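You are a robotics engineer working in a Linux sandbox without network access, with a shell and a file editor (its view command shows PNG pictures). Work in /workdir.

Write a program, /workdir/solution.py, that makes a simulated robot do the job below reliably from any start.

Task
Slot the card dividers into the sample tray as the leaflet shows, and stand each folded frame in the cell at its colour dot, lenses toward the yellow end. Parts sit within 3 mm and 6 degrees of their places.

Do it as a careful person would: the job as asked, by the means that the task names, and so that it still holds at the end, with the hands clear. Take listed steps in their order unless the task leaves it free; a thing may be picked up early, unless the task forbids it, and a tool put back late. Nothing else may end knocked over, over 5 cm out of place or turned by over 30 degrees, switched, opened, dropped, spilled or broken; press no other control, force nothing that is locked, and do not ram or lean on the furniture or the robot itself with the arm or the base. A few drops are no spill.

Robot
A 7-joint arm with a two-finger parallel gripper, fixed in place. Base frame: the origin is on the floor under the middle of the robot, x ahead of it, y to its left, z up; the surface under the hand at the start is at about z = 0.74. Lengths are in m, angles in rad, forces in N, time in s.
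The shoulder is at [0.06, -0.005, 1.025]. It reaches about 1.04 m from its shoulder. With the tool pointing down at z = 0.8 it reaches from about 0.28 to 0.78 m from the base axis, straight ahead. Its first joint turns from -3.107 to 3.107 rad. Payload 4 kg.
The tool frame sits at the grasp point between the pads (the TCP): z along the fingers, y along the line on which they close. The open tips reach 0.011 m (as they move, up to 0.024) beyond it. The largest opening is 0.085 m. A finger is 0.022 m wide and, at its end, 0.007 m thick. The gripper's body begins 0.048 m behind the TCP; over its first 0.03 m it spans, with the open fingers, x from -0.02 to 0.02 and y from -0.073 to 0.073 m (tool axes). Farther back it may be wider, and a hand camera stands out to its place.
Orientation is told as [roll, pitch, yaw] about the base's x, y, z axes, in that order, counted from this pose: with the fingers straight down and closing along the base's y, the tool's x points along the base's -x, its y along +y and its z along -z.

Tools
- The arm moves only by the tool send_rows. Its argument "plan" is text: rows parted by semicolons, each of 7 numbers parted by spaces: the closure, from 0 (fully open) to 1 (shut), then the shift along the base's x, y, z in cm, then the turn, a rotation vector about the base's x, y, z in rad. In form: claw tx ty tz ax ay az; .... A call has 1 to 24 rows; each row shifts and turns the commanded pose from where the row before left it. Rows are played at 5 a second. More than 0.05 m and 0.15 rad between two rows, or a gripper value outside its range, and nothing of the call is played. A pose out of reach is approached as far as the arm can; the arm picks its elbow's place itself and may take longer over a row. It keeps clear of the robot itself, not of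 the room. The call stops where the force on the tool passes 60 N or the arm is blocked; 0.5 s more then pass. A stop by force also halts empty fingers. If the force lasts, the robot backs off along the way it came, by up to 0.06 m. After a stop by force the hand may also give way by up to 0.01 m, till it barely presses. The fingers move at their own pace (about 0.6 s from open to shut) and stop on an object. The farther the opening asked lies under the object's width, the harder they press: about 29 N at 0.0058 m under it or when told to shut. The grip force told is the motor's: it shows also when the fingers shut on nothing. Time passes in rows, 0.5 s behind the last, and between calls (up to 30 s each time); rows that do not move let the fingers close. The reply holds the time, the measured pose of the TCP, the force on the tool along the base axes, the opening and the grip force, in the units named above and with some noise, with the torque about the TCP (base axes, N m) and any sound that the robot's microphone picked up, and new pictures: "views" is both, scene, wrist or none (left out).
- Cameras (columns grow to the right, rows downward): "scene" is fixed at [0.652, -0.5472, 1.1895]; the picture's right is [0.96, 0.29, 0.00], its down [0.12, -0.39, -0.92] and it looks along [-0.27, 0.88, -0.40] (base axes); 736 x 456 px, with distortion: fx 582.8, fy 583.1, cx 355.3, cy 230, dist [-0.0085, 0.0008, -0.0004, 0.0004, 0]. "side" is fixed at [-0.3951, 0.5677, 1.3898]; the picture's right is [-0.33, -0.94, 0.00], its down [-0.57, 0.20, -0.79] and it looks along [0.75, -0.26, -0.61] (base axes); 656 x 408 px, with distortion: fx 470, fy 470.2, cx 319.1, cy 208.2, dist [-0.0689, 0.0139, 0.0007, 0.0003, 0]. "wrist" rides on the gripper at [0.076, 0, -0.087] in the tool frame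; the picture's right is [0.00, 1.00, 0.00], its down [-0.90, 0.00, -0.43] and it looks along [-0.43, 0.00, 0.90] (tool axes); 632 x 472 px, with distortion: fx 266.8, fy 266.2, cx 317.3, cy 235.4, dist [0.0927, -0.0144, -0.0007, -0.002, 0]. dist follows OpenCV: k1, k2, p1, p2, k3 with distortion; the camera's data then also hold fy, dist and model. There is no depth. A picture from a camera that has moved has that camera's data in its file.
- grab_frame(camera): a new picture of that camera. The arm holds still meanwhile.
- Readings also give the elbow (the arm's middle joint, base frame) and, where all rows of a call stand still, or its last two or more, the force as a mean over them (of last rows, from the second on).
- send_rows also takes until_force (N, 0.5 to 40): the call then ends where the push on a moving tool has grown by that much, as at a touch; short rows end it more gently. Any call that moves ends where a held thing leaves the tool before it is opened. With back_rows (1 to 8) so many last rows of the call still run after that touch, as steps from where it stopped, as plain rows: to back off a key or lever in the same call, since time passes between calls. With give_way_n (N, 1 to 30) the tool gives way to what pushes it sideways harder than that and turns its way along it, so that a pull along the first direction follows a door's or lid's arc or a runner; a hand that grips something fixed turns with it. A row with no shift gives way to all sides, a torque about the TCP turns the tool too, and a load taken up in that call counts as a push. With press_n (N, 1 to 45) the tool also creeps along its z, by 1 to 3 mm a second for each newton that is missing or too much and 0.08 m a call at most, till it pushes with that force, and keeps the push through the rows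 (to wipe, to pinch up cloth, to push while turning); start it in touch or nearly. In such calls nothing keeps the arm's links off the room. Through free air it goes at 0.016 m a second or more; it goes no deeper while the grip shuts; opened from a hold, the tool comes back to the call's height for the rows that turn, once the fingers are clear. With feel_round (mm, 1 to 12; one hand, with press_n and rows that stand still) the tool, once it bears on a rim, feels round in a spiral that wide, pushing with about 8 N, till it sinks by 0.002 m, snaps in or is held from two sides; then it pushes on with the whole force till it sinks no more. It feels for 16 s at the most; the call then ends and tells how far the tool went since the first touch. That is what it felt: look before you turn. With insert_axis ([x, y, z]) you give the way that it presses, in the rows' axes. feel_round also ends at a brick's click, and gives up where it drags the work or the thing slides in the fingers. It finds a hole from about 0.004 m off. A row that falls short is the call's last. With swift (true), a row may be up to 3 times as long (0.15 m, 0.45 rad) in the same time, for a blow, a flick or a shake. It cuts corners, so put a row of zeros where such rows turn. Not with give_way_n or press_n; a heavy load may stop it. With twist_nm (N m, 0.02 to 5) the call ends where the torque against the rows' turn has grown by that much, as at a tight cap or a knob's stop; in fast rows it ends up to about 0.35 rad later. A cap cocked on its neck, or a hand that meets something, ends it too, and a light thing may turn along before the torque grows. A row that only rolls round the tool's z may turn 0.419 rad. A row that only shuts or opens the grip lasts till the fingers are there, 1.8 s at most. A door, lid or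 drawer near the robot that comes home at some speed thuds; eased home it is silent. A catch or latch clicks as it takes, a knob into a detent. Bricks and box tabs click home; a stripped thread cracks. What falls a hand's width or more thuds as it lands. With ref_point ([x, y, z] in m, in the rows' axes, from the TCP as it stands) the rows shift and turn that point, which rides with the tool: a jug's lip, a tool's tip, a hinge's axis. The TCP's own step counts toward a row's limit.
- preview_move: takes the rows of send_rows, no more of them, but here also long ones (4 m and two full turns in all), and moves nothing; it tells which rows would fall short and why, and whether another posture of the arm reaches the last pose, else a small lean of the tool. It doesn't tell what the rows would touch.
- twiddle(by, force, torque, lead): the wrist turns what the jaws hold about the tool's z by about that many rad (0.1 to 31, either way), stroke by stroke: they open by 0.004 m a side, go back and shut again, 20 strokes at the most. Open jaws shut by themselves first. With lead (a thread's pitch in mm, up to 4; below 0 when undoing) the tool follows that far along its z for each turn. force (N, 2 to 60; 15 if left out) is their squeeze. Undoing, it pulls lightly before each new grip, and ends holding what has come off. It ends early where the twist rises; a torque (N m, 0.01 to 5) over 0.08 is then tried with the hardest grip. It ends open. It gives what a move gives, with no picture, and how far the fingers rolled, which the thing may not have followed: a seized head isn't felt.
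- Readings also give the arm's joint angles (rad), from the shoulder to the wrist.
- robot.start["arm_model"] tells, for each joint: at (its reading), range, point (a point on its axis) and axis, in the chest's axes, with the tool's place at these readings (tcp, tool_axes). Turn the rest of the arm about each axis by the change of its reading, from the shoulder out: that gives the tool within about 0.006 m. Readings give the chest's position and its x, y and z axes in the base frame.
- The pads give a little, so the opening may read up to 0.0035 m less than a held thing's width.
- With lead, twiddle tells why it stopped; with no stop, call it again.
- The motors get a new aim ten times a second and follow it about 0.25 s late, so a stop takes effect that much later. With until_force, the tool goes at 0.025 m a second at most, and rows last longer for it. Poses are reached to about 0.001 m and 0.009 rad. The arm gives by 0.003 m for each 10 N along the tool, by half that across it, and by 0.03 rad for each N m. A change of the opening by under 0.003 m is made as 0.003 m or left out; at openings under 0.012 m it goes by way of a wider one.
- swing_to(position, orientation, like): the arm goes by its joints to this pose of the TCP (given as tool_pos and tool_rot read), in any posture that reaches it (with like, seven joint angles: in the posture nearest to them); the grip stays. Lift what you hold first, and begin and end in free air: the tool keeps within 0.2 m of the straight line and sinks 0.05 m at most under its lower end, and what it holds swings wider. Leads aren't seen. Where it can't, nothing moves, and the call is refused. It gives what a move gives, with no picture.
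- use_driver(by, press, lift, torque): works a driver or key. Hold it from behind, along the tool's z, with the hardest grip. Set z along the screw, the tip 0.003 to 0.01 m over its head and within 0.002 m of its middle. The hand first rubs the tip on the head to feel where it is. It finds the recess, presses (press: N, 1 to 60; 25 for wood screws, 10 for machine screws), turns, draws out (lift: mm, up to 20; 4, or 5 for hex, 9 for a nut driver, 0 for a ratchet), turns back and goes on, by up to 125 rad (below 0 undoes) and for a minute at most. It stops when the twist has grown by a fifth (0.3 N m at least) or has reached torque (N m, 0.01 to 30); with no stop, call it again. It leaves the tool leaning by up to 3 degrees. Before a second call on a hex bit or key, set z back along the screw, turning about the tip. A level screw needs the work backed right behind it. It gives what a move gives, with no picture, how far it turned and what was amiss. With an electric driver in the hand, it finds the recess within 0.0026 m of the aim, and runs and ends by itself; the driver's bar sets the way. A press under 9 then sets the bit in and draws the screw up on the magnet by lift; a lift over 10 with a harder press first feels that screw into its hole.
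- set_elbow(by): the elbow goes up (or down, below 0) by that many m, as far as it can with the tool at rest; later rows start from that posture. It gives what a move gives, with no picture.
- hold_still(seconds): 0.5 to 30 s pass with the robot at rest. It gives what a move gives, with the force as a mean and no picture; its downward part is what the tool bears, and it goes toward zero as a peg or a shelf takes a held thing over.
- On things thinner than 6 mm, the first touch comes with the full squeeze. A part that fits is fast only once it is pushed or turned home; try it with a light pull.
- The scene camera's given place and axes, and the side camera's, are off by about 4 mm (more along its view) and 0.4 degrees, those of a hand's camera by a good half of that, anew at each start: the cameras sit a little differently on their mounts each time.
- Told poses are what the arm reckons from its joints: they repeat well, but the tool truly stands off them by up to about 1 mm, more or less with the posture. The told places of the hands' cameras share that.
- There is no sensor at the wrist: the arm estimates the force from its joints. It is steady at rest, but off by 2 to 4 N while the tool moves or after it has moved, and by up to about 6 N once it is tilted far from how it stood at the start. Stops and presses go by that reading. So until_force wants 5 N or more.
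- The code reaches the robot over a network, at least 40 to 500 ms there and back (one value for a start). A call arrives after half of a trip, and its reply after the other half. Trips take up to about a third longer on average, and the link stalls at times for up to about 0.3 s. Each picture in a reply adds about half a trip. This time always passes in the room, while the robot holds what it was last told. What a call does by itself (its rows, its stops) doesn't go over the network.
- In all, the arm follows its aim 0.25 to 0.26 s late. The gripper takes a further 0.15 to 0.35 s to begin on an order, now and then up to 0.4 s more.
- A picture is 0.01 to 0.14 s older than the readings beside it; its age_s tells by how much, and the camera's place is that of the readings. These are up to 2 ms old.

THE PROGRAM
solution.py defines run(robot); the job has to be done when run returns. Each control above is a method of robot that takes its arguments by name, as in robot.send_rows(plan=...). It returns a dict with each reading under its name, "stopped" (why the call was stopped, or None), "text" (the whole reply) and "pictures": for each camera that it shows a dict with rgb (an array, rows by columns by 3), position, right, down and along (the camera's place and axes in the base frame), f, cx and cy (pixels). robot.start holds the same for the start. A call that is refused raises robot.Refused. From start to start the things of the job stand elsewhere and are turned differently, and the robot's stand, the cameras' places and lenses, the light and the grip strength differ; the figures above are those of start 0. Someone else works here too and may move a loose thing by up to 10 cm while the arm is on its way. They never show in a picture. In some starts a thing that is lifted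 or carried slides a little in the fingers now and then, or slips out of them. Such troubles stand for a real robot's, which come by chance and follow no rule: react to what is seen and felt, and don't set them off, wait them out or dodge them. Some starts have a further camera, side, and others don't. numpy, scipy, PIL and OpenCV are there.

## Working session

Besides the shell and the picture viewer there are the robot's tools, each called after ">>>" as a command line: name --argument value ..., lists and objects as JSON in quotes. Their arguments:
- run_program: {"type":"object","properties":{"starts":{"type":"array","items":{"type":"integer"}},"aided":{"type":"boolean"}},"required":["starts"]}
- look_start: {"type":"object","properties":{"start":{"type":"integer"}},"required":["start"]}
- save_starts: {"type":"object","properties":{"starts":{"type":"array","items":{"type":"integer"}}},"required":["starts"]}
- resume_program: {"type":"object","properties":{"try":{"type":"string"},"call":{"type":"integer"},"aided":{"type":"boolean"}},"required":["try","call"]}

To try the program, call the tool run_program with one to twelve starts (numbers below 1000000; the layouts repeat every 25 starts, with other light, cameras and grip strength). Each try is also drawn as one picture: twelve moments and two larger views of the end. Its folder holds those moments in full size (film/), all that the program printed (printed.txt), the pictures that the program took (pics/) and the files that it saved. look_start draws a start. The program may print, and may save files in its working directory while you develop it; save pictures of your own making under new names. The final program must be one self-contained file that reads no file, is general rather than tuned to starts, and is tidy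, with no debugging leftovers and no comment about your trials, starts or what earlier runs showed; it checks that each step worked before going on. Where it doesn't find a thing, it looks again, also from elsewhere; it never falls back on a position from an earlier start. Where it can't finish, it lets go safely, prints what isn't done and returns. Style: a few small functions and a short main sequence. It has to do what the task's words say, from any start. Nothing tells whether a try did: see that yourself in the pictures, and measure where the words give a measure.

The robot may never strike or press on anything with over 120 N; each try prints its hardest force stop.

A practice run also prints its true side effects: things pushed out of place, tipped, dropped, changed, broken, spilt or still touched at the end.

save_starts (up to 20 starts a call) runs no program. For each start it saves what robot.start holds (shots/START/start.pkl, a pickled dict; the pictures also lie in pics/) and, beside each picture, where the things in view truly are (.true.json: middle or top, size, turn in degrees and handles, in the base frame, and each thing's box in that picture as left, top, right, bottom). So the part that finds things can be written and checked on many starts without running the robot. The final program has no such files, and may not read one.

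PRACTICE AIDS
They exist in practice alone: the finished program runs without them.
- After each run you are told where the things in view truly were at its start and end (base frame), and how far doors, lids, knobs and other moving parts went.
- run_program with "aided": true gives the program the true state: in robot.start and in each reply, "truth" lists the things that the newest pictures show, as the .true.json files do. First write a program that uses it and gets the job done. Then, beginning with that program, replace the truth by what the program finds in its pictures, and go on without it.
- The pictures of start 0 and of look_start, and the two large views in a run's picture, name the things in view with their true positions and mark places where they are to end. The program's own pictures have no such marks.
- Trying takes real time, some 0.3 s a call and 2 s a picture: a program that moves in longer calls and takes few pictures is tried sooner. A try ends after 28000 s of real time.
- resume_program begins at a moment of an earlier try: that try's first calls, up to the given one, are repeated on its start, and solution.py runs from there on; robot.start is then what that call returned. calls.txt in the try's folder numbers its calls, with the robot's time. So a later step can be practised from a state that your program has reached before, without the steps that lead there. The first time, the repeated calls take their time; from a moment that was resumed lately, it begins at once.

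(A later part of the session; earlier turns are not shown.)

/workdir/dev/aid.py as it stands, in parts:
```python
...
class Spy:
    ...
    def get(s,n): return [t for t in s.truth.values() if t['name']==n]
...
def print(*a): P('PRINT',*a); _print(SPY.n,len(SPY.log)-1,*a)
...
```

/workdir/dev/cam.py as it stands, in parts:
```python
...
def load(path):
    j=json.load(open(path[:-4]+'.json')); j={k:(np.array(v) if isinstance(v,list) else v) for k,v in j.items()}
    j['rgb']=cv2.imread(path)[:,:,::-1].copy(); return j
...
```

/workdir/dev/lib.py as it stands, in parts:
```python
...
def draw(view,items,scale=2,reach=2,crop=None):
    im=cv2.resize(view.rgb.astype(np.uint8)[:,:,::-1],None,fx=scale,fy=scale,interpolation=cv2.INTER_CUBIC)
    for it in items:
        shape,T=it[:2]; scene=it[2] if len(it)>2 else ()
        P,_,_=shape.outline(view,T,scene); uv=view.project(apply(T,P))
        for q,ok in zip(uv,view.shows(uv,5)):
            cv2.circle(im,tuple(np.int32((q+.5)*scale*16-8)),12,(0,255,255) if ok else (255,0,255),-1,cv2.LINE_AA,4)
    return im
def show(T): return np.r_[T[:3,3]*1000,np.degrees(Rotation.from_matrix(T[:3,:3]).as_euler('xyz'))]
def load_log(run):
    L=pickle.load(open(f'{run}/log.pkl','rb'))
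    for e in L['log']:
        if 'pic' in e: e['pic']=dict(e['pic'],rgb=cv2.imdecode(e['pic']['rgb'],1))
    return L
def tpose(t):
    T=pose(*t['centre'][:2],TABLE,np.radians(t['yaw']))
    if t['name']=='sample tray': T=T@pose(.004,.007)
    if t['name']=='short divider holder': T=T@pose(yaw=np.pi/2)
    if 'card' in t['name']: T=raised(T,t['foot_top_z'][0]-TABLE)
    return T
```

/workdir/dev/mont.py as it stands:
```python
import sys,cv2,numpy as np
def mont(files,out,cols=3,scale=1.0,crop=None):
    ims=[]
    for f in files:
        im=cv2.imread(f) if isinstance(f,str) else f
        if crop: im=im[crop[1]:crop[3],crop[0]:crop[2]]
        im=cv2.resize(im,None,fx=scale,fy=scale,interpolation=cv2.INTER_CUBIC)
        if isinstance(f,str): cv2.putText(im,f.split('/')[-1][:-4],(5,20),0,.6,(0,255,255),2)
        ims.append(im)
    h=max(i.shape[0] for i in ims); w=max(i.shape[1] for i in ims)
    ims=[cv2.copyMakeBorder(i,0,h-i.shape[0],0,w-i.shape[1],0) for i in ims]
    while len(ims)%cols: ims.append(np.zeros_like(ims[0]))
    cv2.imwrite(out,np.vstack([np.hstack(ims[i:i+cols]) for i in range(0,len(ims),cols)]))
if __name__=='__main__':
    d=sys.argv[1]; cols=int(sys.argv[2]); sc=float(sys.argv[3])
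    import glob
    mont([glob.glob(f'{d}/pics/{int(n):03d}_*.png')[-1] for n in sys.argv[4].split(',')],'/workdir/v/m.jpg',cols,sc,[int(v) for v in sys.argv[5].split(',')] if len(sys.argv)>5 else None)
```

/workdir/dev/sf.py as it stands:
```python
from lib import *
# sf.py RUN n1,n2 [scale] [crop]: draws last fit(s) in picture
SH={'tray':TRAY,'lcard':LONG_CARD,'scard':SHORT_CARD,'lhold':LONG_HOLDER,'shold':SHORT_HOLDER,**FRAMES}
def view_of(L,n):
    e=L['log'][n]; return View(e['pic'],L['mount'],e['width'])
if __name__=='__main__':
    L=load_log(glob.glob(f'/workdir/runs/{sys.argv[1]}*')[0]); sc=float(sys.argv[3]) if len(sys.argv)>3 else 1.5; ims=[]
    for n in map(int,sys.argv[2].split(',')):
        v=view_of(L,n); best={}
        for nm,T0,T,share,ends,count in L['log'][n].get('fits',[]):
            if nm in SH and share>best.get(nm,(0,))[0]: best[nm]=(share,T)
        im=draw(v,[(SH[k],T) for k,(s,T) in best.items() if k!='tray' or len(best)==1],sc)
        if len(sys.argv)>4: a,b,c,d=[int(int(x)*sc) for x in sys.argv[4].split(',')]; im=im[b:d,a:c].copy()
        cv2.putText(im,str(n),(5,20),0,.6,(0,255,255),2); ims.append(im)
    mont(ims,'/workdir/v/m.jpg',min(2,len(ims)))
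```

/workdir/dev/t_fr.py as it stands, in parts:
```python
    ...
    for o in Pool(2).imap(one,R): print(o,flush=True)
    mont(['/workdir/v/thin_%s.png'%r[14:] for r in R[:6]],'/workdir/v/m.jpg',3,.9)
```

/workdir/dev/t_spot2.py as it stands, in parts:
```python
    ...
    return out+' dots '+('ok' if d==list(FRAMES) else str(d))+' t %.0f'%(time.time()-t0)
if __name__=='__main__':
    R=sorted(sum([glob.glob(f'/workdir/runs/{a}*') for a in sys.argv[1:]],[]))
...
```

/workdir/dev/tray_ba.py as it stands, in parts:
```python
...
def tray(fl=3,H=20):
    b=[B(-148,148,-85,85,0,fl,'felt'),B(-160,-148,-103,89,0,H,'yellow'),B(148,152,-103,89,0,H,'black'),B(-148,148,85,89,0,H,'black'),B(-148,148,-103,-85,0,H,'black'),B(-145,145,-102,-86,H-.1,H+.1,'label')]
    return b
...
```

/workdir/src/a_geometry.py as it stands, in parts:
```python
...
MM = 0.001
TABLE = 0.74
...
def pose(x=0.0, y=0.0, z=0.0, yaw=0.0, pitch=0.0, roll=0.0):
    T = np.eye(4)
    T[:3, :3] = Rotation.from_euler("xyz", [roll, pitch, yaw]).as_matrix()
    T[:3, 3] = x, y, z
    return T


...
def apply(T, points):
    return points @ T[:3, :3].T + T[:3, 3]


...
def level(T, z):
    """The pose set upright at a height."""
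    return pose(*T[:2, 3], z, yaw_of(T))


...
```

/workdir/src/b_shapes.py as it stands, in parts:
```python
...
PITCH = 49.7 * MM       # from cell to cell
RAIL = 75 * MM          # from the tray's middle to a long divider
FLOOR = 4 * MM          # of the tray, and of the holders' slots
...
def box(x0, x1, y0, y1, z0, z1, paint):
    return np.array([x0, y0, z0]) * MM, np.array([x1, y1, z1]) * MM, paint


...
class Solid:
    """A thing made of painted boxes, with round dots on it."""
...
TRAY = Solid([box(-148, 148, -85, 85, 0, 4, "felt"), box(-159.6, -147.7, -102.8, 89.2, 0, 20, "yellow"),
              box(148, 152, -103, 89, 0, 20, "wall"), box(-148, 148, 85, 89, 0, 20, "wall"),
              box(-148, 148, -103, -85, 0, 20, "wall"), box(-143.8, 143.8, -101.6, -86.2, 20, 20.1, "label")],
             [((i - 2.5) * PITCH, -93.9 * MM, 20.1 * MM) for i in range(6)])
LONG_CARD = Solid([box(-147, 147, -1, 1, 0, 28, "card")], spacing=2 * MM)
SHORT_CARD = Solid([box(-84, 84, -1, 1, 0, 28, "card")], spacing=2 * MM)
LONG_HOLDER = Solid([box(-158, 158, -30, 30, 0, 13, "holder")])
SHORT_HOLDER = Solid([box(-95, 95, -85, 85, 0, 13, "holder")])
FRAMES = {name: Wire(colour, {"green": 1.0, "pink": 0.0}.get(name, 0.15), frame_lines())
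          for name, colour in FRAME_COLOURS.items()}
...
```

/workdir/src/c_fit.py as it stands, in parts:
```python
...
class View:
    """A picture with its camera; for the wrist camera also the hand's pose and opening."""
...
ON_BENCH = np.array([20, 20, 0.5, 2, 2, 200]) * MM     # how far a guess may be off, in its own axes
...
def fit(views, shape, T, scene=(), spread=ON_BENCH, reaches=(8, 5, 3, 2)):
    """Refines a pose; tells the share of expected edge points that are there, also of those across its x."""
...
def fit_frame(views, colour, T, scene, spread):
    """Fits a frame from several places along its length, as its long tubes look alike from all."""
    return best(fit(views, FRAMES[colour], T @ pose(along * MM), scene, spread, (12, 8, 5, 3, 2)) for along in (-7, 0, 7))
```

>>> run_program --starts '[15,16,19,21]' --aided true

```text
start 15: the program ran to its end; ended at 515 s after 348 calls; force stops 0; side effects: none; picture: runs/012_start15/film.png
truly, at the start (base frame, m): sample tray middle [0.459, 0.345, 0.75], turned -46.0 degrees; long card divider middle [0.269, 0.252, 0.758], turned -49.0 degrees; long card divider middle [0.298, 0.277, 0.758], turned -49.0 degrees; short card divider middle [0.223, 0.667, 0.758], turned 26.0 degrees; short card divider middle [0.239, 0.635, 0.758], turned 26.0 degrees; short card divider middle [0.255, 0.602, 0.758], turned 26.0 degrees; short card divider middle [0.27, 0.57, 0.758], turned 26.0 degrees; short card divider middle [0.286, 0.537, 0.758], turned 26.0 degrees; sample frame middle [0.621, 0.241, 0.761], turned 40.0 degrees; sample frame middle [0.517, 0.117, 0.761], turned -147.0 degrees; sample frame middle [0.808, 0.116, 0.761], turned 90.0 degrees; sample frame middle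 [0.667, 0.003, 0.761], turned -73.0 degrees; sample frame middle [0.688, 0.357, 0.761], turned 104.0 degrees; sample frame middle [0.576, 0.064, 0.761], turned -142.0 degrees; steel test ball middle [0.146, 0.425, 0.752], turned -77.0 degrees; odds tin middle [0.146, 0.425, 0.749], turned -77.0 degrees
truly, at the end (base frame, m): sample tray middle [0.46, 0.344, 0.75], turned -46.0 degrees; long card divider middle [0.519, 0.398, 0.758], turned 134.0 degrees; long card divider middle [0.413, 0.295, 0.758], turned 134.0 degrees; short card divider middle [0.536, 0.276, 0.758], turned 44.0 degrees; short card divider middle [0.501, 0.311, 0.758], turned 44.0 degrees; short card divider middle [0.466, 0.346, 0.758], turned 44.0 degrees; short card divider middle [0.431, 0.382, 0.758], turned 44.0 degrees; short card divider middle [0.397, 0.417, 0.758], turned 44.0 degrees; sample frame middle [0.376, 0.44, 0.765], turned -136.0 degrees; sample frame middle [0.411, 0.405, 0.765], turned -136.0 degrees; sample frame middle [0.446, 0.37, 0.765], turned -135.0 degrees; sample frame middle [0.48, 0.333, 0.765], turned -135.0 degrees; sample frame middle [0.513, 0.298, 0.765], turned -135.0 degrees; sample frame middle [0.548, 0.262, 0.765], turned -135.0 degrees; right temple middle [0.514, 0.292, 0.77], turned to 0.0 degrees (shut 0.0, open 90.0); left temple middle [0.526, 0.29, 0.77], turned to 8.0 degrees (shut 8.0, open 90.0)
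truly, parts that move: right temple turns from 0 (shut) to 90 (open) degrees: 0 at the start, 0 to 0 on the way, 0 at the end; left temple turns from 8 (shut) to 90 (open) degrees: 8 at the start, 8 to 8 on the way, 8 at the end; left temple turns from 8 (shut) to 90 (open) degrees: 8 at the start, 8 to 8 on the way, 8 at the end; left temple turns from 8 (shut) to 90 (open) degrees: 8 at the start, 8 to 8 on the way, 8 at the end
again ['short divider 3', 'short divider 5'] dots True pics 84 calls 348 time 515.2

start 16: the program ran to its end; ended at 613 s after 337 calls; force stops 0; side effects: none; picture: runs/012_start16/film.png
truly, at the start (base frame, m): sample tray middle [0.437, 0.39, 0.75], turned -54.0 degrees; long card divider middle [0.32, 0.241, 0.758], turned -45.0 degrees; long card divider middle [0.347, 0.268, 0.758], turned -45.0 degrees; short card divider middle [0.137, 0.626, 0.758], turned 72.0 degrees; short card divider middle [0.171, 0.615, 0.758], turned 72.0 degrees; short card divider middle [0.205, 0.604, 0.758], turned 72.0 degrees; short card divider middle [0.24, 0.593, 0.758], turned 72.0 degrees; short card divider middle [0.274, 0.582, 0.758], turned 72.0 degrees; sample frame middle [0.69, 0.159, 0.761], turned -146.0 degrees; sample frame middle [0.5, 0.151, 0.761], turned -128.0 degrees; sample frame middle [0.753, 0.042, 0.761], turned 177.0 degrees; sample frame middle [0.659, -0.046, 0.761], turned 99.0 degrees; sample frame middle [0.662, 0.305, 0.761], turned -155.0 degrees; sample frame middle [0.563, 0.028, 0.761], turned 76.0 degrees; long divider holder middle [0.334, 0.255, 0.746], turned -45.0 degrees; steel test ball middle [0.133, 0.411, 0.752], turned -69.0 degrees
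truly, at the end (base frame, m): sample tray middle [0.437, 0.39, 0.75], turned -54.0 degrees; long card divider middle [0.383, 0.347, 0.758], turned -54.0 degrees; long card divider middle [0.504, 0.434, 0.758], turned -54.0 degrees; short card divider middle [0.386, 0.471, 0.758], turned 36.0 degrees; short card divider middle [0.415, 0.431, 0.758], turned 36.0 degrees; short card divider middle [0.444, 0.391, 0.758], turned 36.0 degrees; short card divider middle [0.473, 0.35, 0.758], turned 36.0 degrees; short card divider middle [0.502, 0.31, 0.758], turned 36.0 degrees; sample frame middle [0.365, 0.496, 0.765], turned -142.0 degrees; sample frame middle [0.397, 0.456, 0.765], turned -143.0 degrees; sample frame middle [0.426, 0.416, 0.765], turned -144.0 degrees; sample frame middle [0.455, 0.375, 0.765], turned -144.0 degrees; sample frame middle [0.484, 0.336, 0.765], turned -144.0 degrees; sample frame middle [0.512, 0.295, 0.765], turned -144.0 degrees; right temple middle [0.484, 0.329, 0.77], turned to 0.0 degrees (shut 0.0, open 90.0); left temple middle [0.495, 0.325, 0.77], turned to 8.0 degrees (shut 8.0, open 90.0)
truly, parts that move: left temple turns from 8 (shut) to 90 (open) degrees: 8 at the start, 8 to 8 on the way, 8 at the end; right temple turns from 0 (shut) to 90 (open) degrees: 0 at the start, 0 to 0 on the way, 0 at the end; right temple turns from 0 (shut) to 90 (open) degrees: 0 at the start, 0 to 0 on the way, 0 at the end; right temple turns from 0 (shut) to 90 (open) degrees: 0 at the start, 0 to 0 on the way, 0 at the end
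325 83 SEARCH is_home/is_home/visit/locate 3 []
again ['black frame'] dots True pics 89 calls 337 time 613.0

start 19: the program ran to its end; ended at 598 s after 346 calls; force stops 0; side effects: none; picture: runs/012_start19/film.png
truly, at the start (base frame, m): sample tray middle [0.587, 0.464, 0.75], turned -54.0 degrees; long card divider middle [0.433, 0.307, 0.758], turned -38.0 degrees; long card divider middle [0.457, 0.337, 0.758], turned -38.0 degrees; short card divider middle [0.255, 0.672, 0.758], turned 43.0 degrees; short card divider middle [0.28, 0.646, 0.758], turned 43.0 degrees; short card divider middle [0.304, 0.62, 0.758], turned 43.0 degrees; short card divider middle [0.329, 0.593, 0.758], turned 43.0 degrees; short card divider middle [0.354, 0.567, 0.758], turned 43.0 degrees; sample frame middle [0.744, 0.315, 0.761], turned -122.0 degrees; sample frame middle [0.629, 0.189, 0.761], turned 46.0 degrees; sample frame middle [0.892, 0.14, 0.761], turned -24.0 degrees; sample frame middle [0.746, -0.006, 0.761], turned -35.0 degrees; sample frame middle [0.779, 0.247, 0.761], turned 36.0 degrees; sample frame middle [0.68, 0.128, 0.761], turned 67.0 degrees; left temple middle [0.616, 0.197, 0.766], turned to 8.0 degrees (shut 8.0, open 90.0); long divider holder middle [0.445, 0.322, 0.746], turned -38.0 degrees
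truly, at the end (base frame, m): sample tray middle [0.587, 0.464, 0.75], turned -54.0 degrees; long card divider middle [0.654, 0.509, 0.758], turned -54.0 degrees; long card divider middle [0.534, 0.422, 0.758], turned -54.0 degrees; short card divider middle [0.536, 0.545, 0.758], turned 36.0 degrees; short card divider middle [0.565, 0.505, 0.758], turned 36.0 degrees; short card divider middle [0.594, 0.465, 0.758], turned 36.0 degrees; short card divider middle [0.623, 0.425, 0.758], turned 36.0 degrees; short card divider middle [0.652, 0.385, 0.758], turned 36.0 degrees; sample frame middle [0.517, 0.571, 0.765], turned -144.0 degrees; sample frame middle [0.548, 0.532, 0.765], turned -144.0 degrees; sample frame middle [0.575, 0.491, 0.765], turned -144.0 degrees; sample frame middle [0.606, 0.45, 0.765], turned -143.0 degrees; sample frame middle [0.634, 0.41, 0.765], turned -143.0 degrees; sample frame middle [0.662, 0.37, 0.765], turned -144.0 degrees; right temple middle [0.634, 0.404, 0.77], turned to 0.0 degrees (shut 0.0, open 90.0); left temple middle [0.646, 0.4, 0.77], turned to 8.0 degrees (shut 8.0, open 90.0)
truly, parts that move: left temple turns from 8 (shut) to 90 (open) degrees: 8 at the start, 8 to 8 on the way, 8 at the end; right temple turns from 0 (shut) to 90 (open) degrees: 0 at the start, 0 to 0.3 on the way, 0 at the end
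227 57 STAGE brown frame
284 68 STAGE pink frame
again [] dots True pics 84 calls 346 time 598.2

start 21: the program ran to its end; ended at 615 s after 368 calls; force stops 0; side effects: none; picture: runs/012_start21/film.png
truly, at the start (base frame, m): sample tray middle [0.454, 0.471, 0.75], turned -63.0 degrees; long card divider middle [0.315, 0.309, 0.758], turned -47.0 degrees; long card divider middle [0.343, 0.335, 0.758], turned -47.0 degrees; short card divider middle [0.185, 0.74, 0.758], turned 29.0 degrees; short card divider middle [0.202, 0.708, 0.758], turned 29.0 degrees; short card divider middle [0.22, 0.677, 0.758], turned 29.0 degrees; short card divider middle [0.237, 0.645, 0.758], turned 29.0 degrees; short card divider middle [0.254, 0.614, 0.758], turned 29.0 degrees; sample frame middle [0.739, 0.261, 0.761], turned -139.0 degrees; sample frame middle [0.552, 0.253, 0.761], turned -125.0 degrees; sample frame middle [0.807, 0.129, 0.761], turned -31.0 degrees; sample frame middle [0.625, 0.043, 0.761], turned -154.0 degrees; sample frame middle [0.687, 0.336, 0.761], turned -178.0 degrees; sample frame middle [0.583, 0.215, 0.761], turned -139.0 degrees; steel test ball middle [0.161, 0.503, 0.752], turned -32.0 degrees; odds tin middle [0.161, 0.503, 0.749], turned -32.0 degrees
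truly, at the end (base frame, m): sample tray middle [0.455, 0.471, 0.75], turned -63.0 degrees; long card divider middle [0.528, 0.505, 0.758], turned 117.0 degrees; long card divider middle [0.395, 0.437, 0.758], turned 117.0 degrees; short card divider middle [0.416, 0.559, 0.758], turned 27.0 degrees; short card divider middle [0.439, 0.515, 0.758], turned 27.0 degrees; short card divider middle [0.461, 0.471, 0.758], turned 27.0 degrees; short card divider middle [0.484, 0.427, 0.758], turned 27.0 degrees; short card divider middle [0.506, 0.383, 0.758], turned 27.0 degrees; sample frame middle [0.402, 0.587, 0.765], turned -153.0 degrees; sample frame middle [0.425, 0.544, 0.765], turned -153.0 degrees; sample frame middle [0.447, 0.5, 0.765], turned -152.0 degrees; sample frame middle [0.471, 0.454, 0.765], turned -153.0 degrees; sample frame middle [0.492, 0.411, 0.765], turned -152.0 degrees; sample frame middle [0.516, 0.367, 0.765], turned -152.0 degrees; left temple middle [0.526, 0.355, 0.77], turned to 8.0 degrees (shut 8.0, open 90.0); right temple middle [0.515, 0.361, 0.77], turned to 0.0 degrees (shut 0.0, open 90.0)
truly, parts that move: left temple turns from 8 (shut) to 90 (open) degrees: 8 at the start, 8 to 8 on the way, 8 at the end; right temple turns from 0 (shut) to 90 (open) degrees: 0 at the start, 0 to 0.1 on the way, 0 at the end; left temple turns from 8 (shut) to 90 (open) degrees: 8 at the start, 8 to 8 on the way, 8 at the end; left temple turns from 8 (shut) to 90 (open) degrees: 8 at the start, 8 to 8 on the way, 8 at the end
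50 21 SEARCH take/visit/locate 9 []
213 60 TROUBLE take/visit the black did not show where it was
234 69 SEARCH take/locate 9 []
again ['short divider 2', 'black frame'] dots True pics 100 calls 368 time 614.6
```

```bash
cd /workdir/runs; ls 012_start21; grep -n -B4 -A3 "SEARCH" 012_start21/log.txt | cut -c1-260; echo; grep -B12 -A12 "SEARCH" 012_start16/log.txt | cut -c1-200
```

```text
calls.txt
film
film.png
log.pkl
log.txt
pics
printed.txt
solution.py
5-30 12 get_ready/visit tray 0.99 0.96 462 d [-0.18 -0.    0.22 -0.08  0.02  0.04] true 0.5 -0.2 -0.2 yaw -0.1 tilt 0
6-30 12 MOVE long divider 1
7-33 13 take/visit lhold 0.86 0.06 108 d [-0.08 -0.98  0.17 -0.   -0.01 -0.43] true -4.8 0.1 -0.2 yaw 0.4 tilt 0
8-50 21 SPOT {'tray': [461, 470, 740, 0, 0, -62], 'long holder': [328, 322, 740, 0, 0, 132], 'short holder': [219, 676, 740, 0, 0, 28], 'pink': [686, 336, 740, 0, 0, -177], 'black': [738, 261, 741, 0, 0, -139], 'red': [551, 253, 740, 0, 0, -124], 'brown': [806
9:50 21 PRINT SEARCH take/visit/locate 9 []
10-52 22 take/visit lhold 1.00 1.00 127 d [ 0.03  0.08  0.03 -0.   -0.   -0.  ] true -0.4 0.0 -0.0 yaw 0.4 tilt 0
11-54 23 take lcard 0.97 1.00 198 d [ 0.18  0.17  0.07 -0.    0.01  0.06] true 0.4 -0.3 -0.1 yaw 0.3 tilt 0
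12-56 23 take/pinch/grip/open_to z 40.8 F [-0.1, 0.5, 1.0] w 2.4 None 
--
131-216 61 is_home/is_home black 0.10 0.19 47 d [-0.81  0.38 -0.01 -0.    0.   -1.4 ] true 10.9 365.9 -4.0 yaw 29.3 tilt 0
132-216 61 HOME black frame False
133-216 61 MOVE black frame
134-234 69 SPOT {'tray': [461, 470, 740, 0, 0, -63], 'long holder': [328, 322, 740, 0, 0, 132], 'short holder': [219, 676, 740, 0, 0, -151], 'black': [738, 261, 740, 0, 0, -139], 'red': [550, 253, 740, 0, 0, -124], 'pink': [686, 336, 740, 0, 0, -177], 'brown':
135:234 69 PRINT SEARCH take/locate 9 []
136-237 70 take/visit black 0.89 0.86 389 d [-0.22  1.27 -0.1  -0.1  -0.01  0.4 ] true -0.3 -0.4 -0.6 yaw -0.1 tilt 0
137-243 70 take/pinch/feel z 47.6 F [0.1, 1.2, 0.4] w 32.9 None 
138-244 70 take/pinch/grip/open_to z 49.0 F [1.1, 0.0, 0.9] w 24.1 None 

292 72 is_home/is_home/visit tray 0.79 0.72 186 d [-0.27 -0.31 -1.04 -0.01 -0.06 -0.41] true 0.5 3.6 1.0 yaw -0.4 tilt 0
292 72 is_home/is_home black 0.69 0.76 309 d [-2.77  0.83 -0.44 -0.03 -0.03  0.14] true -1.3 0.9 0.4 yaw -0.5 tilt 0
292 72 HOME black frame False
292 72 MOVE black frame
296 72 pinch/feel z 49.7 F [3.4, -1.4, -0.6] w 29.6 None 
297 72 pinch/grip/open_to z 50.1 F [3.5, -1.8, -0.3] w 24.0 None 
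300 72 set_down/feel z 50.2 F [1.9, -3.3, 3.5] w 24.0 None 
304 73 is_home/is_home/visit tray 0.73 0.57 173 d [-0.51  0.11 -1.34 -0.   -0.1  -0.03] true 1.0 3.5 1.3 yaw -0.4 tilt 0
304 73 is_home/is_home black 0.73 0.62 313 d [-0.21 -0.94 -0.5  -0.09 -0.05  2.02] true -1.2 1.4 0.5 yaw -0.4 tilt 0
304 73 HOME black frame True
306 74 is_home/is_home/visit tray 0.50 0.58 174 d [ 1.19 -0.83  0.7  -0.09  0.03  0.08] true -0.2 4.4 -0.7 yaw -0.5 tilt 0
325 83 SPOT {'tray': [444, 389, 740, 0, 0, -53], 'long holder': [334, 252, 740, 0, 0, -45], 'short holder': [203, 602, 740, 0, 0, 72]}
325 83 PRINT SEARCH is_home/is_home/visit/locate 3 []
328 84 is_home/is_home/visit tray 0.74 0.63 236 d [-0.92  0.05  0.95 -0.06 -0.19  0.23] true -0.1 1.7 -0.9 yaw -0.4 tilt 0
328 84 is_home/is_home red 0.76 0.57 331 d [-0.16  0.23  0.02 -0.06 -0.02  0.49] true -1.5 0.7 -0.0 yaw 0.2 tilt 0
328 84 HOME red frame True
330 85 is_home/is_home/visit tray 0.80 0.67 242 d [-0.23 -0.25  0.43 -0.06 -0.21  0.04] true 0.2 2.0 -0.4 yaw -0.4 tilt 0
330 85 is_home/is_home brown 0.69 0.86 250 d [-0.03  0.41 -0.23 -0.06 -0.03 -0.07] true -1.5 0.4 0.2 yaw -0.3 tilt 0
330 85 HOME brown frame True
332 86 is_home/is_home/visit tray 0.93 0.86 236 d [-0.37 -0.4   0.36 -0.02 -0.21 -0.05] true 0.5 2.4 -0.4 yaw -0.3 tilt 0
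332 86 is_home/is_home blue 0.76 0.53 325 d [-0.14  0.69 -0.03 -0.06 -0.03  0.48] true -0.9 1.0 0.0 yaw -0.8 tilt 0
332 86 HOME blue frame True
334 87 is_home/is_home/visit tray 0.98 0.97 207 d [-0.14 -0.09  0.3  -0.01 -0.14 -0.06] true 0.7 2.5 -0.3 yaw -0.3 tilt 0
334 87 is_home/is_home pink 0.63 0.80 269 d [ 0.    0.57  0.51 -0.04 -0.01  0.39] true -1.4 0.2 -0.5 yaw -0.7 tilt 0
334 87 HOME pink frame True
```

View /workdir/runs/012_start21/film.png

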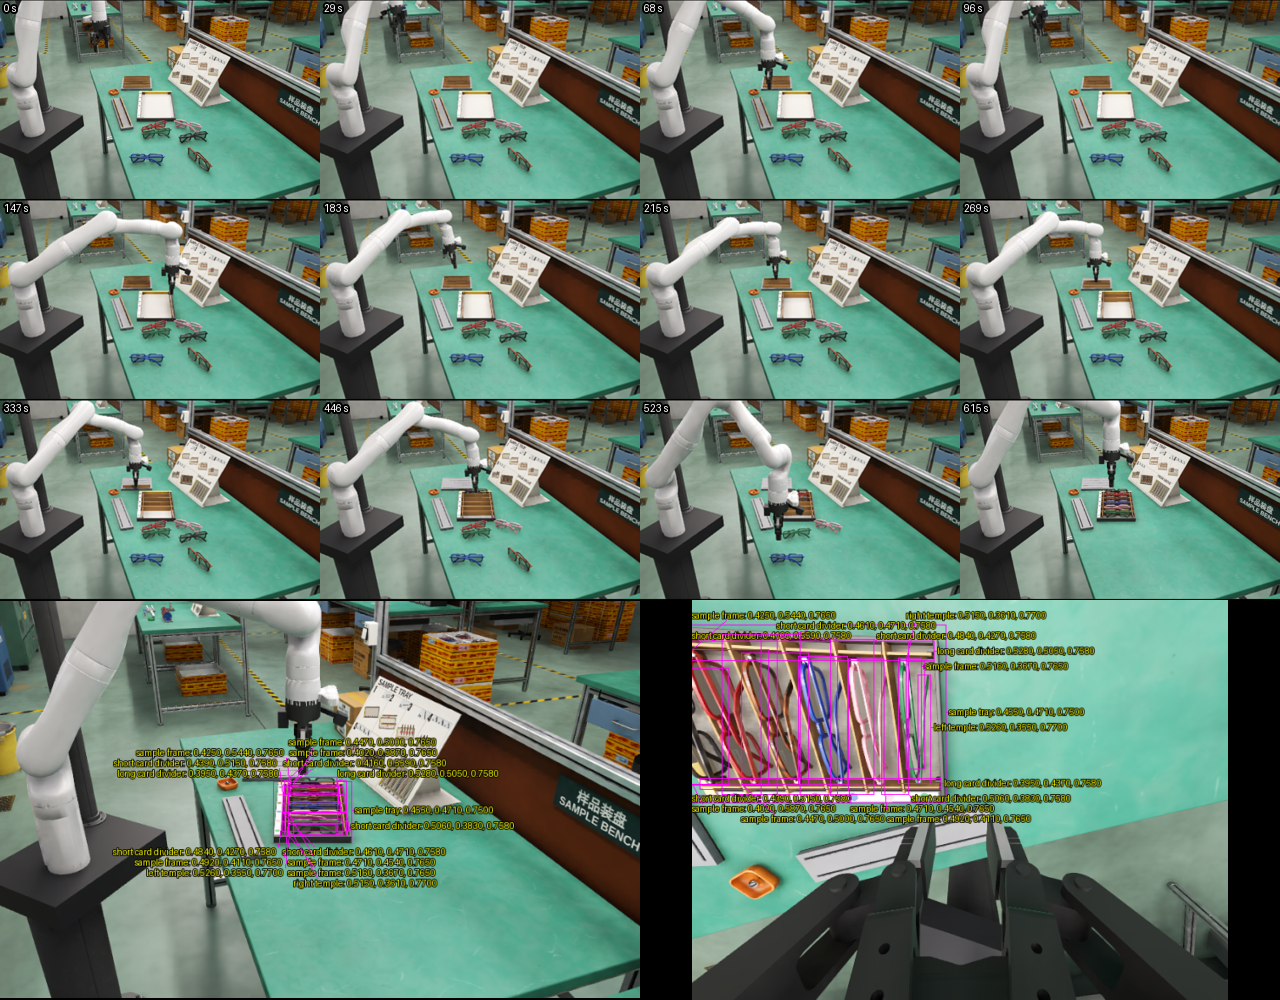

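```bash
cd /workdir/runs; grep " tray " 012_start16/log.txt | awk '{print $2,$3,$5,$6,$7,$(NF-6),$(NF-5),$(NF-4),$(NF-2)}' | tail -26 | column -c 200; grep -B3 "TROUBLE" 012_start21/log.txt | cut -c1-200; grep -h SPOT 012_start21/log.txt | cut -c1-420; cd ../dev; python3 sf.py 012_start16 71,72 1.5
```

```text
211 59 HOME short divider 5 True
211 59 MOVE black frame
213 60 take/visit black 0.24 0.62 110 d [-2.17  1.63 -0.25  0.02  0.01 -4.75] true 1.0 3.4 -0.1 yaw 5.0 tilt 0
213 60 PRINT TROUBLE take/visit the black did not show where it was
22 8 SPOT {'tray': [457, 472, 740, 0, 0, -62], 'long holder': [325, 324, 740, 0, 0, 133], 'short holder': [215, 676, 740, 0, 0, 28], 'black': [735, 264, 740, 0, 0, -139], 'brown': [801, 134, 741, 0, 0, -30], 'pink': [684, 339, 742, 0, 0, -177], 'red': [547, 255, 739, 0, 0, -124], 'blue': [622, 47, 740, 0, 0, -153], 'green': [579, 218, 738, 0, 0, -139]}
50 21 SPOT {'tray': [461, 470, 740, 0, 0, -62], 'long holder': [328, 322, 740, 0, 0, 132], 'short holder': [219, 676, 740, 0, 0, 28], 'pink': [686, 336, 740, 0, 0, -177], 'black': [738, 261, 741, 0, 0, -139], 'red': [551, 253, 740, 0, 0, -124], 'brown': [806, 128, 739, 0, 0, -30], 'blue': [624, 43, 739, 0, 0, -153], 'green': [582, 215, 739, 0, 0, -139]}
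234 69 SPOT {'tray': [461, 470, 740, 0, 0, -63], 'long holder': [328, 322, 740, 0, 0, 132], 'short holder': [219, 676, 740, 0, 0, -151], 'black': [738, 261, 740, 0, 0, -139], 'red': [550, 253, 740, 0, 0, -124], 'pink': [686, 336, 740, 0, 0, -177], 'brown': [805, 129, 740, 0, 0, -30], 'blue': [623, 43, 740, 0, 0, -153], 'green': [582, 215, 738, 0, 0, -139]}bash: column: command not found
```

```bash
cd /workdir/runs; grep " tray " 012_start16/log.txt | awk '{print $2,$3,$5,$6,$7,$(NF-6),$(NF-5),$(NF-4),$(NF-2)}' | tail -28 | paste - - ; cd ../dev; cat > sf.py <<'E'
from lib import *
# sf.py RUN n1,n2 [scale] [names] [crop]: draws the best fits in the pictures
SH={'tray':TRAY,'lcard':LONG_CARD,'scard':SHORT_CARD,'lhold':LONG_HOLDER,'shold':SHORT_HOLDER,**FRAMES}
SEATS=[(LONG_CARD,pose(0,y,FLOOR,np.pi)) for y in (RAIL,-RAIL)]+[(SHORT_CARD,pose((n-2)*PITCH,0,FLOOR,np.pi/2)) for n in range(5)]
def view_of(L,n):
    e=L['log'][n]; return View(e['pic'],L['mount'],e['width'])
if __name__=='__main__':
    L=load_log(glob.glob(f'/workdir/runs/{sys.argv[1]}*')[0]); sc=float(sys.argv[3]) if len(sys.argv)>3 else 1.5; ims=[]
    for n in map(int,sys.argv[2].split(',')):
        v=view_of(L,n); top={}
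        for nm,T0,T,share,ends,count in L['log'][n].get('fits',[]):
            if nm in SH and share>top.get(nm,(0,))[0]: top[nm]=(share,T)
        want=sys.argv[4].split(',') if len(sys.argv)>4 and sys.argv[4]!='-' else [k for k in top if k!='tray' or len(top)==1]
        im=draw(v,[(SH[k],T,[(c,T@p) for c,p in SEATS] if k=='tray' else ()) for k,(s,T) in top.items() if k in want],sc)
        if len(sys.argv)>5: a,b,c,d=[int(int(x)*sc) for x in sys.argv[5].split(',')]; im=im[b:d,a:c].copy()
        cv2.putText(im,str(n),(5,20),0,.6,(0,255,255),2); ims.append(im)
    mont(ims,'/workdir/v/m.jpg',min(2,len(ims)))
E
python3 sf.py 012_start16 71,72 1.5 tray
```

```text
36 insert 0.79 0.98 190 -0.3 1.3 -1.1 -0.5	37 is_home/is_home/inspect/visit 0.98 1.00 245 -0.6 2.1 -0.7 -0.4
40 insert/visit 0.96 0.93 252 0.5 1.9 -0.5 -0.4	41 insert 0.71 0.94 119 0.0 1.7 -0.7 -0.4
42 is_home/is_home/inspect/visit 0.99 1.00 240 -0.3 2.8 -0.7 -0.4	45 insert/visit 0.96 0.96 198 0.7 2.3 -0.3 -0.3
46 insert 0.74 0.94 96 0.6 2.3 -0.7 -0.4	47 is_home/is_home/inspect/visit 0.88 0.77 228 -0.4 2.2 -0.7 -0.2
50 carry/visit 0.77 0.76 110 -0.4 0.6 -1.5 -0.3	51 is_home/is_home/visit 0.98 0.99 281 -0.2 1.1 -1.1 -0.4
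54 carry/visit 0.82 0.82 126 -0.6 0.7 -1.4 -0.4	55 is_home/is_home/visit 0.82 0.72 278 0.9 1.1 -0.9 -0.4
58 carry/visit 0.81 0.76 191 0.1 0.6 -1.0 -0.4	59 is_home/is_home/visit 0.84 0.73 276 1.4 1.7 -0.6 -0.4
62 carry/visit 0.80 0.79 205 0.7 1.1 -0.8 -0.4	63 is_home/is_home/visit 0.94 0.90 240 1.7 1.8 -0.7 -0.3
66 carry/visit 0.77 0.81 140 1.1 1.5 -0.6 -0.4	67 is_home/is_home/visit 0.97 0.96 237 1.0 2.9 -0.5 -0.3
70 carry/visit 0.86 0.92 95 0.8 2.5 -0.9 -0.3	71 is_home/is_home/visit 0.89 0.78 269 0.2 3.3 -0.2 -0.8
72 is_home/is_home/visit 0.79 0.72 186 0.5 3.6 1.0 -0.4	73 is_home/is_home/visit 0.73 0.57 173 1.0 3.5 1.3 -0.4
74 is_home/is_home/visit 0.50 0.58 174 -0.2 4.4 -0.7 -0.5	84 is_home/is_home/visit 0.74 0.63 236 -0.1 1.7 -0.9 -0.4
85 is_home/is_home/visit 0.80 0.67 242 0.2 2.0 -0.4 -0.4	86 is_home/is_home/visit 0.93 0.86 236 0.5 2.4 -0.4 -0.3
87 is_home/is_home/visit 0.98 0.97 207 0.7 2.5 -0.3 -0.3	88 is_home/is_home/visit 0.90 0.80 223 0.6 2.3 -0.3 -0.3
```

View /workdir/v/m.jpg

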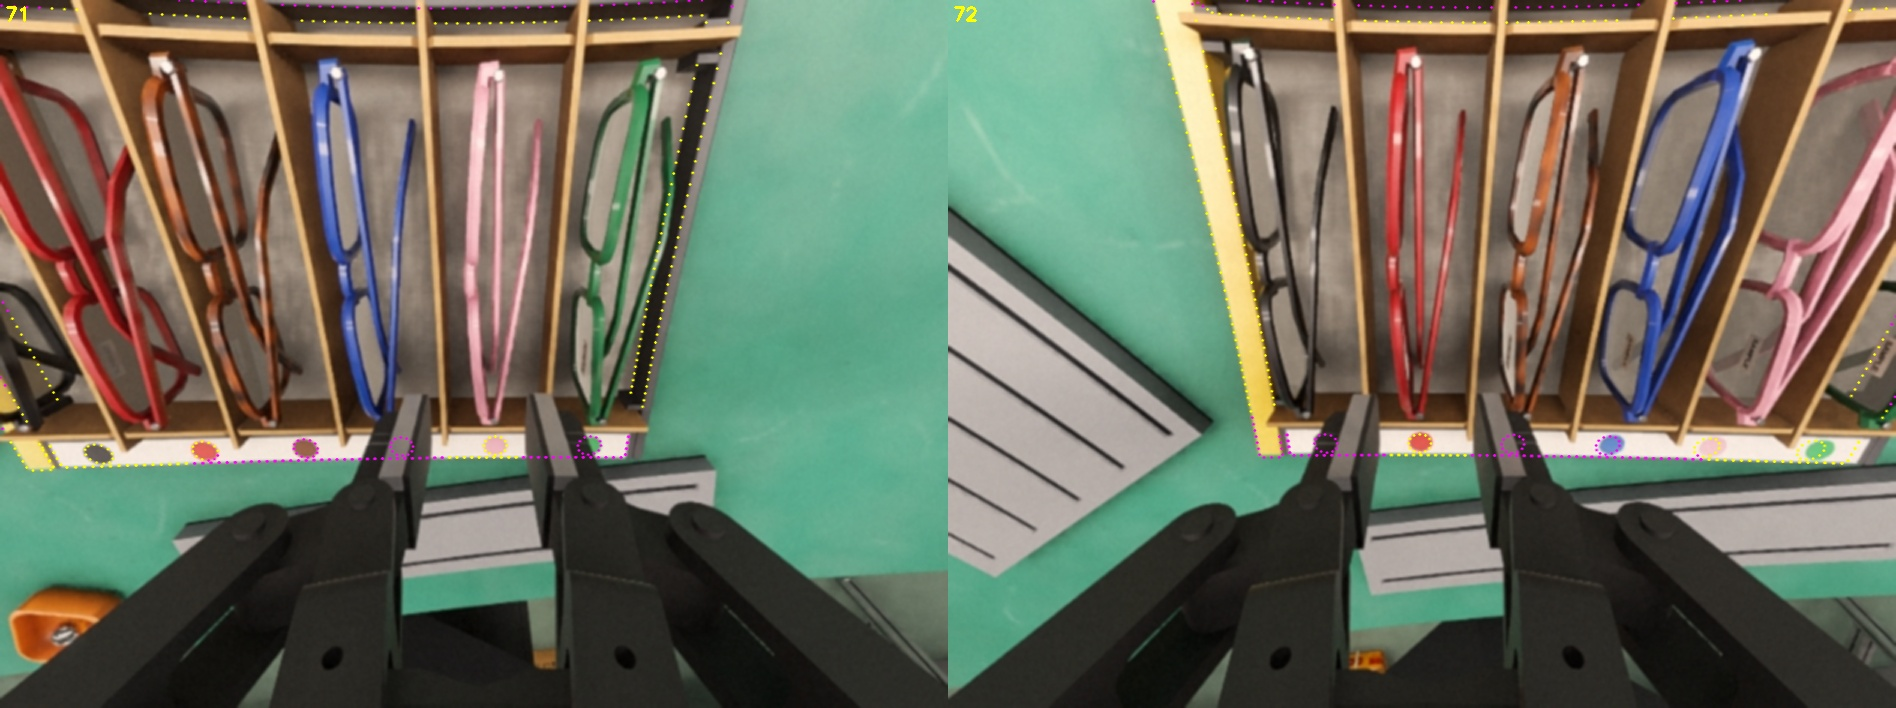

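```bash
cd /workdir; ls runs/012_start16/film runs/012_start16/pics | head -24 | paste -s; cat runs/012_start16/printed.txt | head; python3 - <<'E'
s=open('/workdir/src/b_shapes.py').read()
s=s.replace('''LONG_CARD = Solid(''','''DIVIDED_TRAY = Solid(TRAY.boxes + [box(-147, 147, y - 1, y + 1, 4, 32, "card") for y in (RAIL / MM, -RAIL / MM)]
                     + [box(x - 1, x + 1, -84, 84, 4, 32, "card") for x in np.arange(-2, 3) * PITCH / MM], TRAY.dots)
LONG_CARD = Solid(''',1)
open('/workdir/src/b_shapes.py','w').write(s)
E
cd dev; cat > ev.py <<'E'
from lib import *
from scipy.optimize import least_squares
def true_tray(TT):
    t=[t for t in TT if t['name']=='sample tray'][0]; T0=tpose(t)
    C=[(c['name'][0],np.array(c['centre'])) for c in TT if 'card' in c['name'] and abs(apply(inv(T0),np.array(c['centre']))[:2]).max()<.11]
    def res(x):
        T=T0@pose(x[0]*MM,x[1]*MM,0,x[2]/100); r=[x[0]*.7,x[1]*.7,x[2]*.6]
        for k,c in C:
            p=apply(inv(T),c)
            r+=[(abs(p[1])-RAIL)/MM,p[0]/MM*.4] if k=='l' else [(p[0]-np.round(p[0]/PITCH)*PITCH)/MM,p[1]/MM*.6]
        return r
    x=least_squares(res,[0,0,0]).x; return T0@pose(x[0]*MM,x[1]*MM,0,x[2]/100)
def cell(i): return pose((i-2.5)*PITCH-7.3*MM,0,FLOOR,-np.pi/2)
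E
cat > t_full.py <<'E'
from ev import *
from sf import SEATS
from multiprocessing import Pool
def one(r):
    cv2.setNumThreads(1); L=pickle.load(open(r+'/log.pkl','rb')); out=[]
    for n,e in enumerate(L['log']):
        F=e.get('fits',[])
        if not(len(F)>=2 and F[0][0]=='tray' and F[1][0] in FRAMES): continue
        if len(F)>2 or 'carry' in e['tag']: continue
        v=View(dict(e['pic'],rgb=cv2.imdecode(e['pic']['rgb'],1)),L['mount'],e['width']); tray=level(F[0][2],TABLE); c=F[1][0]
        ts=[t for t in e['truth'] if t['name']=='sample frame']; t=min(ts,key=lambda t:norm(np.subtract(t['centre'],F[1][2][:3,3])))
        if t['tilt']>5 or F[1][3]<.4 or sum('card' in t['name'] for t in e['truth'])<5: continue
        G=inv(true_tray(e['truth']))@tpose(t); row=[]
        f=fit_frame([v],c,F[1][1],[(DIVIDED_TRAY,tray)],ON_BENCH)
        for shape in (TRAY,DIVIDED_TRAY):
            g=fit([v],shape,F[0][1],[(s,tray@T) for s,T in SEATS]); row.append([g.share,*show(inv(inv(level(g.pose,TABLE))@f.pose)@G)[[0,1,5]]])
        out.append((c,row))
    return out
if __name__=='__main__':
    A={}
    for o in Pool(2).imap(one,sorted(glob.glob('/workdir/runs/01[012]*'))):
        for c,row in o: A.setdefault(c,[]).append(row)
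    for k,a in A.items():
        a=np.array(a); print(k,len(a),' | '.join('%.2f/%.2f mean %s sd %s max %s'%(b[:,0].min(),np.median(b[:,0]),b[:,1:].mean(0),b[:,1:].std(0),abs(b[:,1:]).max(0)) for b in a.transpose(1,0,2)))
E
OMP_NUM_THREADS=1 python3 t_full.py
```

```text
runs/012_start16/film:	00_0s.png	01_22s.png	02_60s.png	03_90s.png	04_116s.png	05_149s.png	06_187s.png	07_239s.png	08_295s.png	09_394s.png	10_495s.png	11_613s.png		runs/012_start16/pics:	000_scene.json	000_scene.png	000_side.json	000_side.png	000_wrist.json	000_wrist.png	007_wrist.json	007_wrist.png	009_wrist.json
325 83 SEARCH is_home/is_home/visit/locate 3 []
again ['black frame'] dots True pics 89 calls 337 time 613.0
black 25 0.73/0.97 mean [-0.12  0.9  -0.14] sd [0.92 0.38 0.29] max [2.65 1.66 0.62] | 0.48/0.78 mean [ 0.24  1.04 -0.08] sd [1.08 0.41 0.36] max [3.4  1.88 0.84]
red 22 0.71/0.84 mean [-0.24  0.84 -0.11] sd [0.4  0.5  0.39] max [0.81 1.48 0.7 ] | 0.55/0.72 mean [ 0.02  0.48 -0.1 ] sd [0.56 0.35 0.42] max [1.29 0.98 0.84]
brown 22 0.75/0.83 mean [-0.28  0.38 -0.1 ] sd [0.55 0.44 0.36] max [1.22 1.54 0.75] | 0.49/0.69 mean [ 0.03  0.21 -0.12] sd [0.68 0.47 0.35] max [1.26 1.18 0.77]
blue 22 0.75/0.87 mean [-0.24  0.53  0.01] sd [0.36 0.46 0.3 ] max [0.86 1.26 0.5 ] | 0.55/0.64 mean [0.04 0.2  0.02] sd [0.47 0.47 0.32] max [1.22 1.11 0.68]
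pink 22 0.71/0.90 mean [-0.19  0.05 -0.1 ] sd [0.39 0.52 0.29] max [0.78 1.09 0.7 ] | 0.58/0.66 mean [ 0.2  -0.55 -0.11] sd [0.52 0.57 0.29] max [1.3  1.61 0.7 ]
green 22 0.74/0.88 mean [-0.25  0.09 -0.12] sd [0.41 0.6  0.38] max [1.26 1.12 0.79] | 0.49/0.63 mean [ 0.22 -0.32 -0.18] sd [0.56 0.69 0.4 ] max [1.23 1.18 0.99]
```

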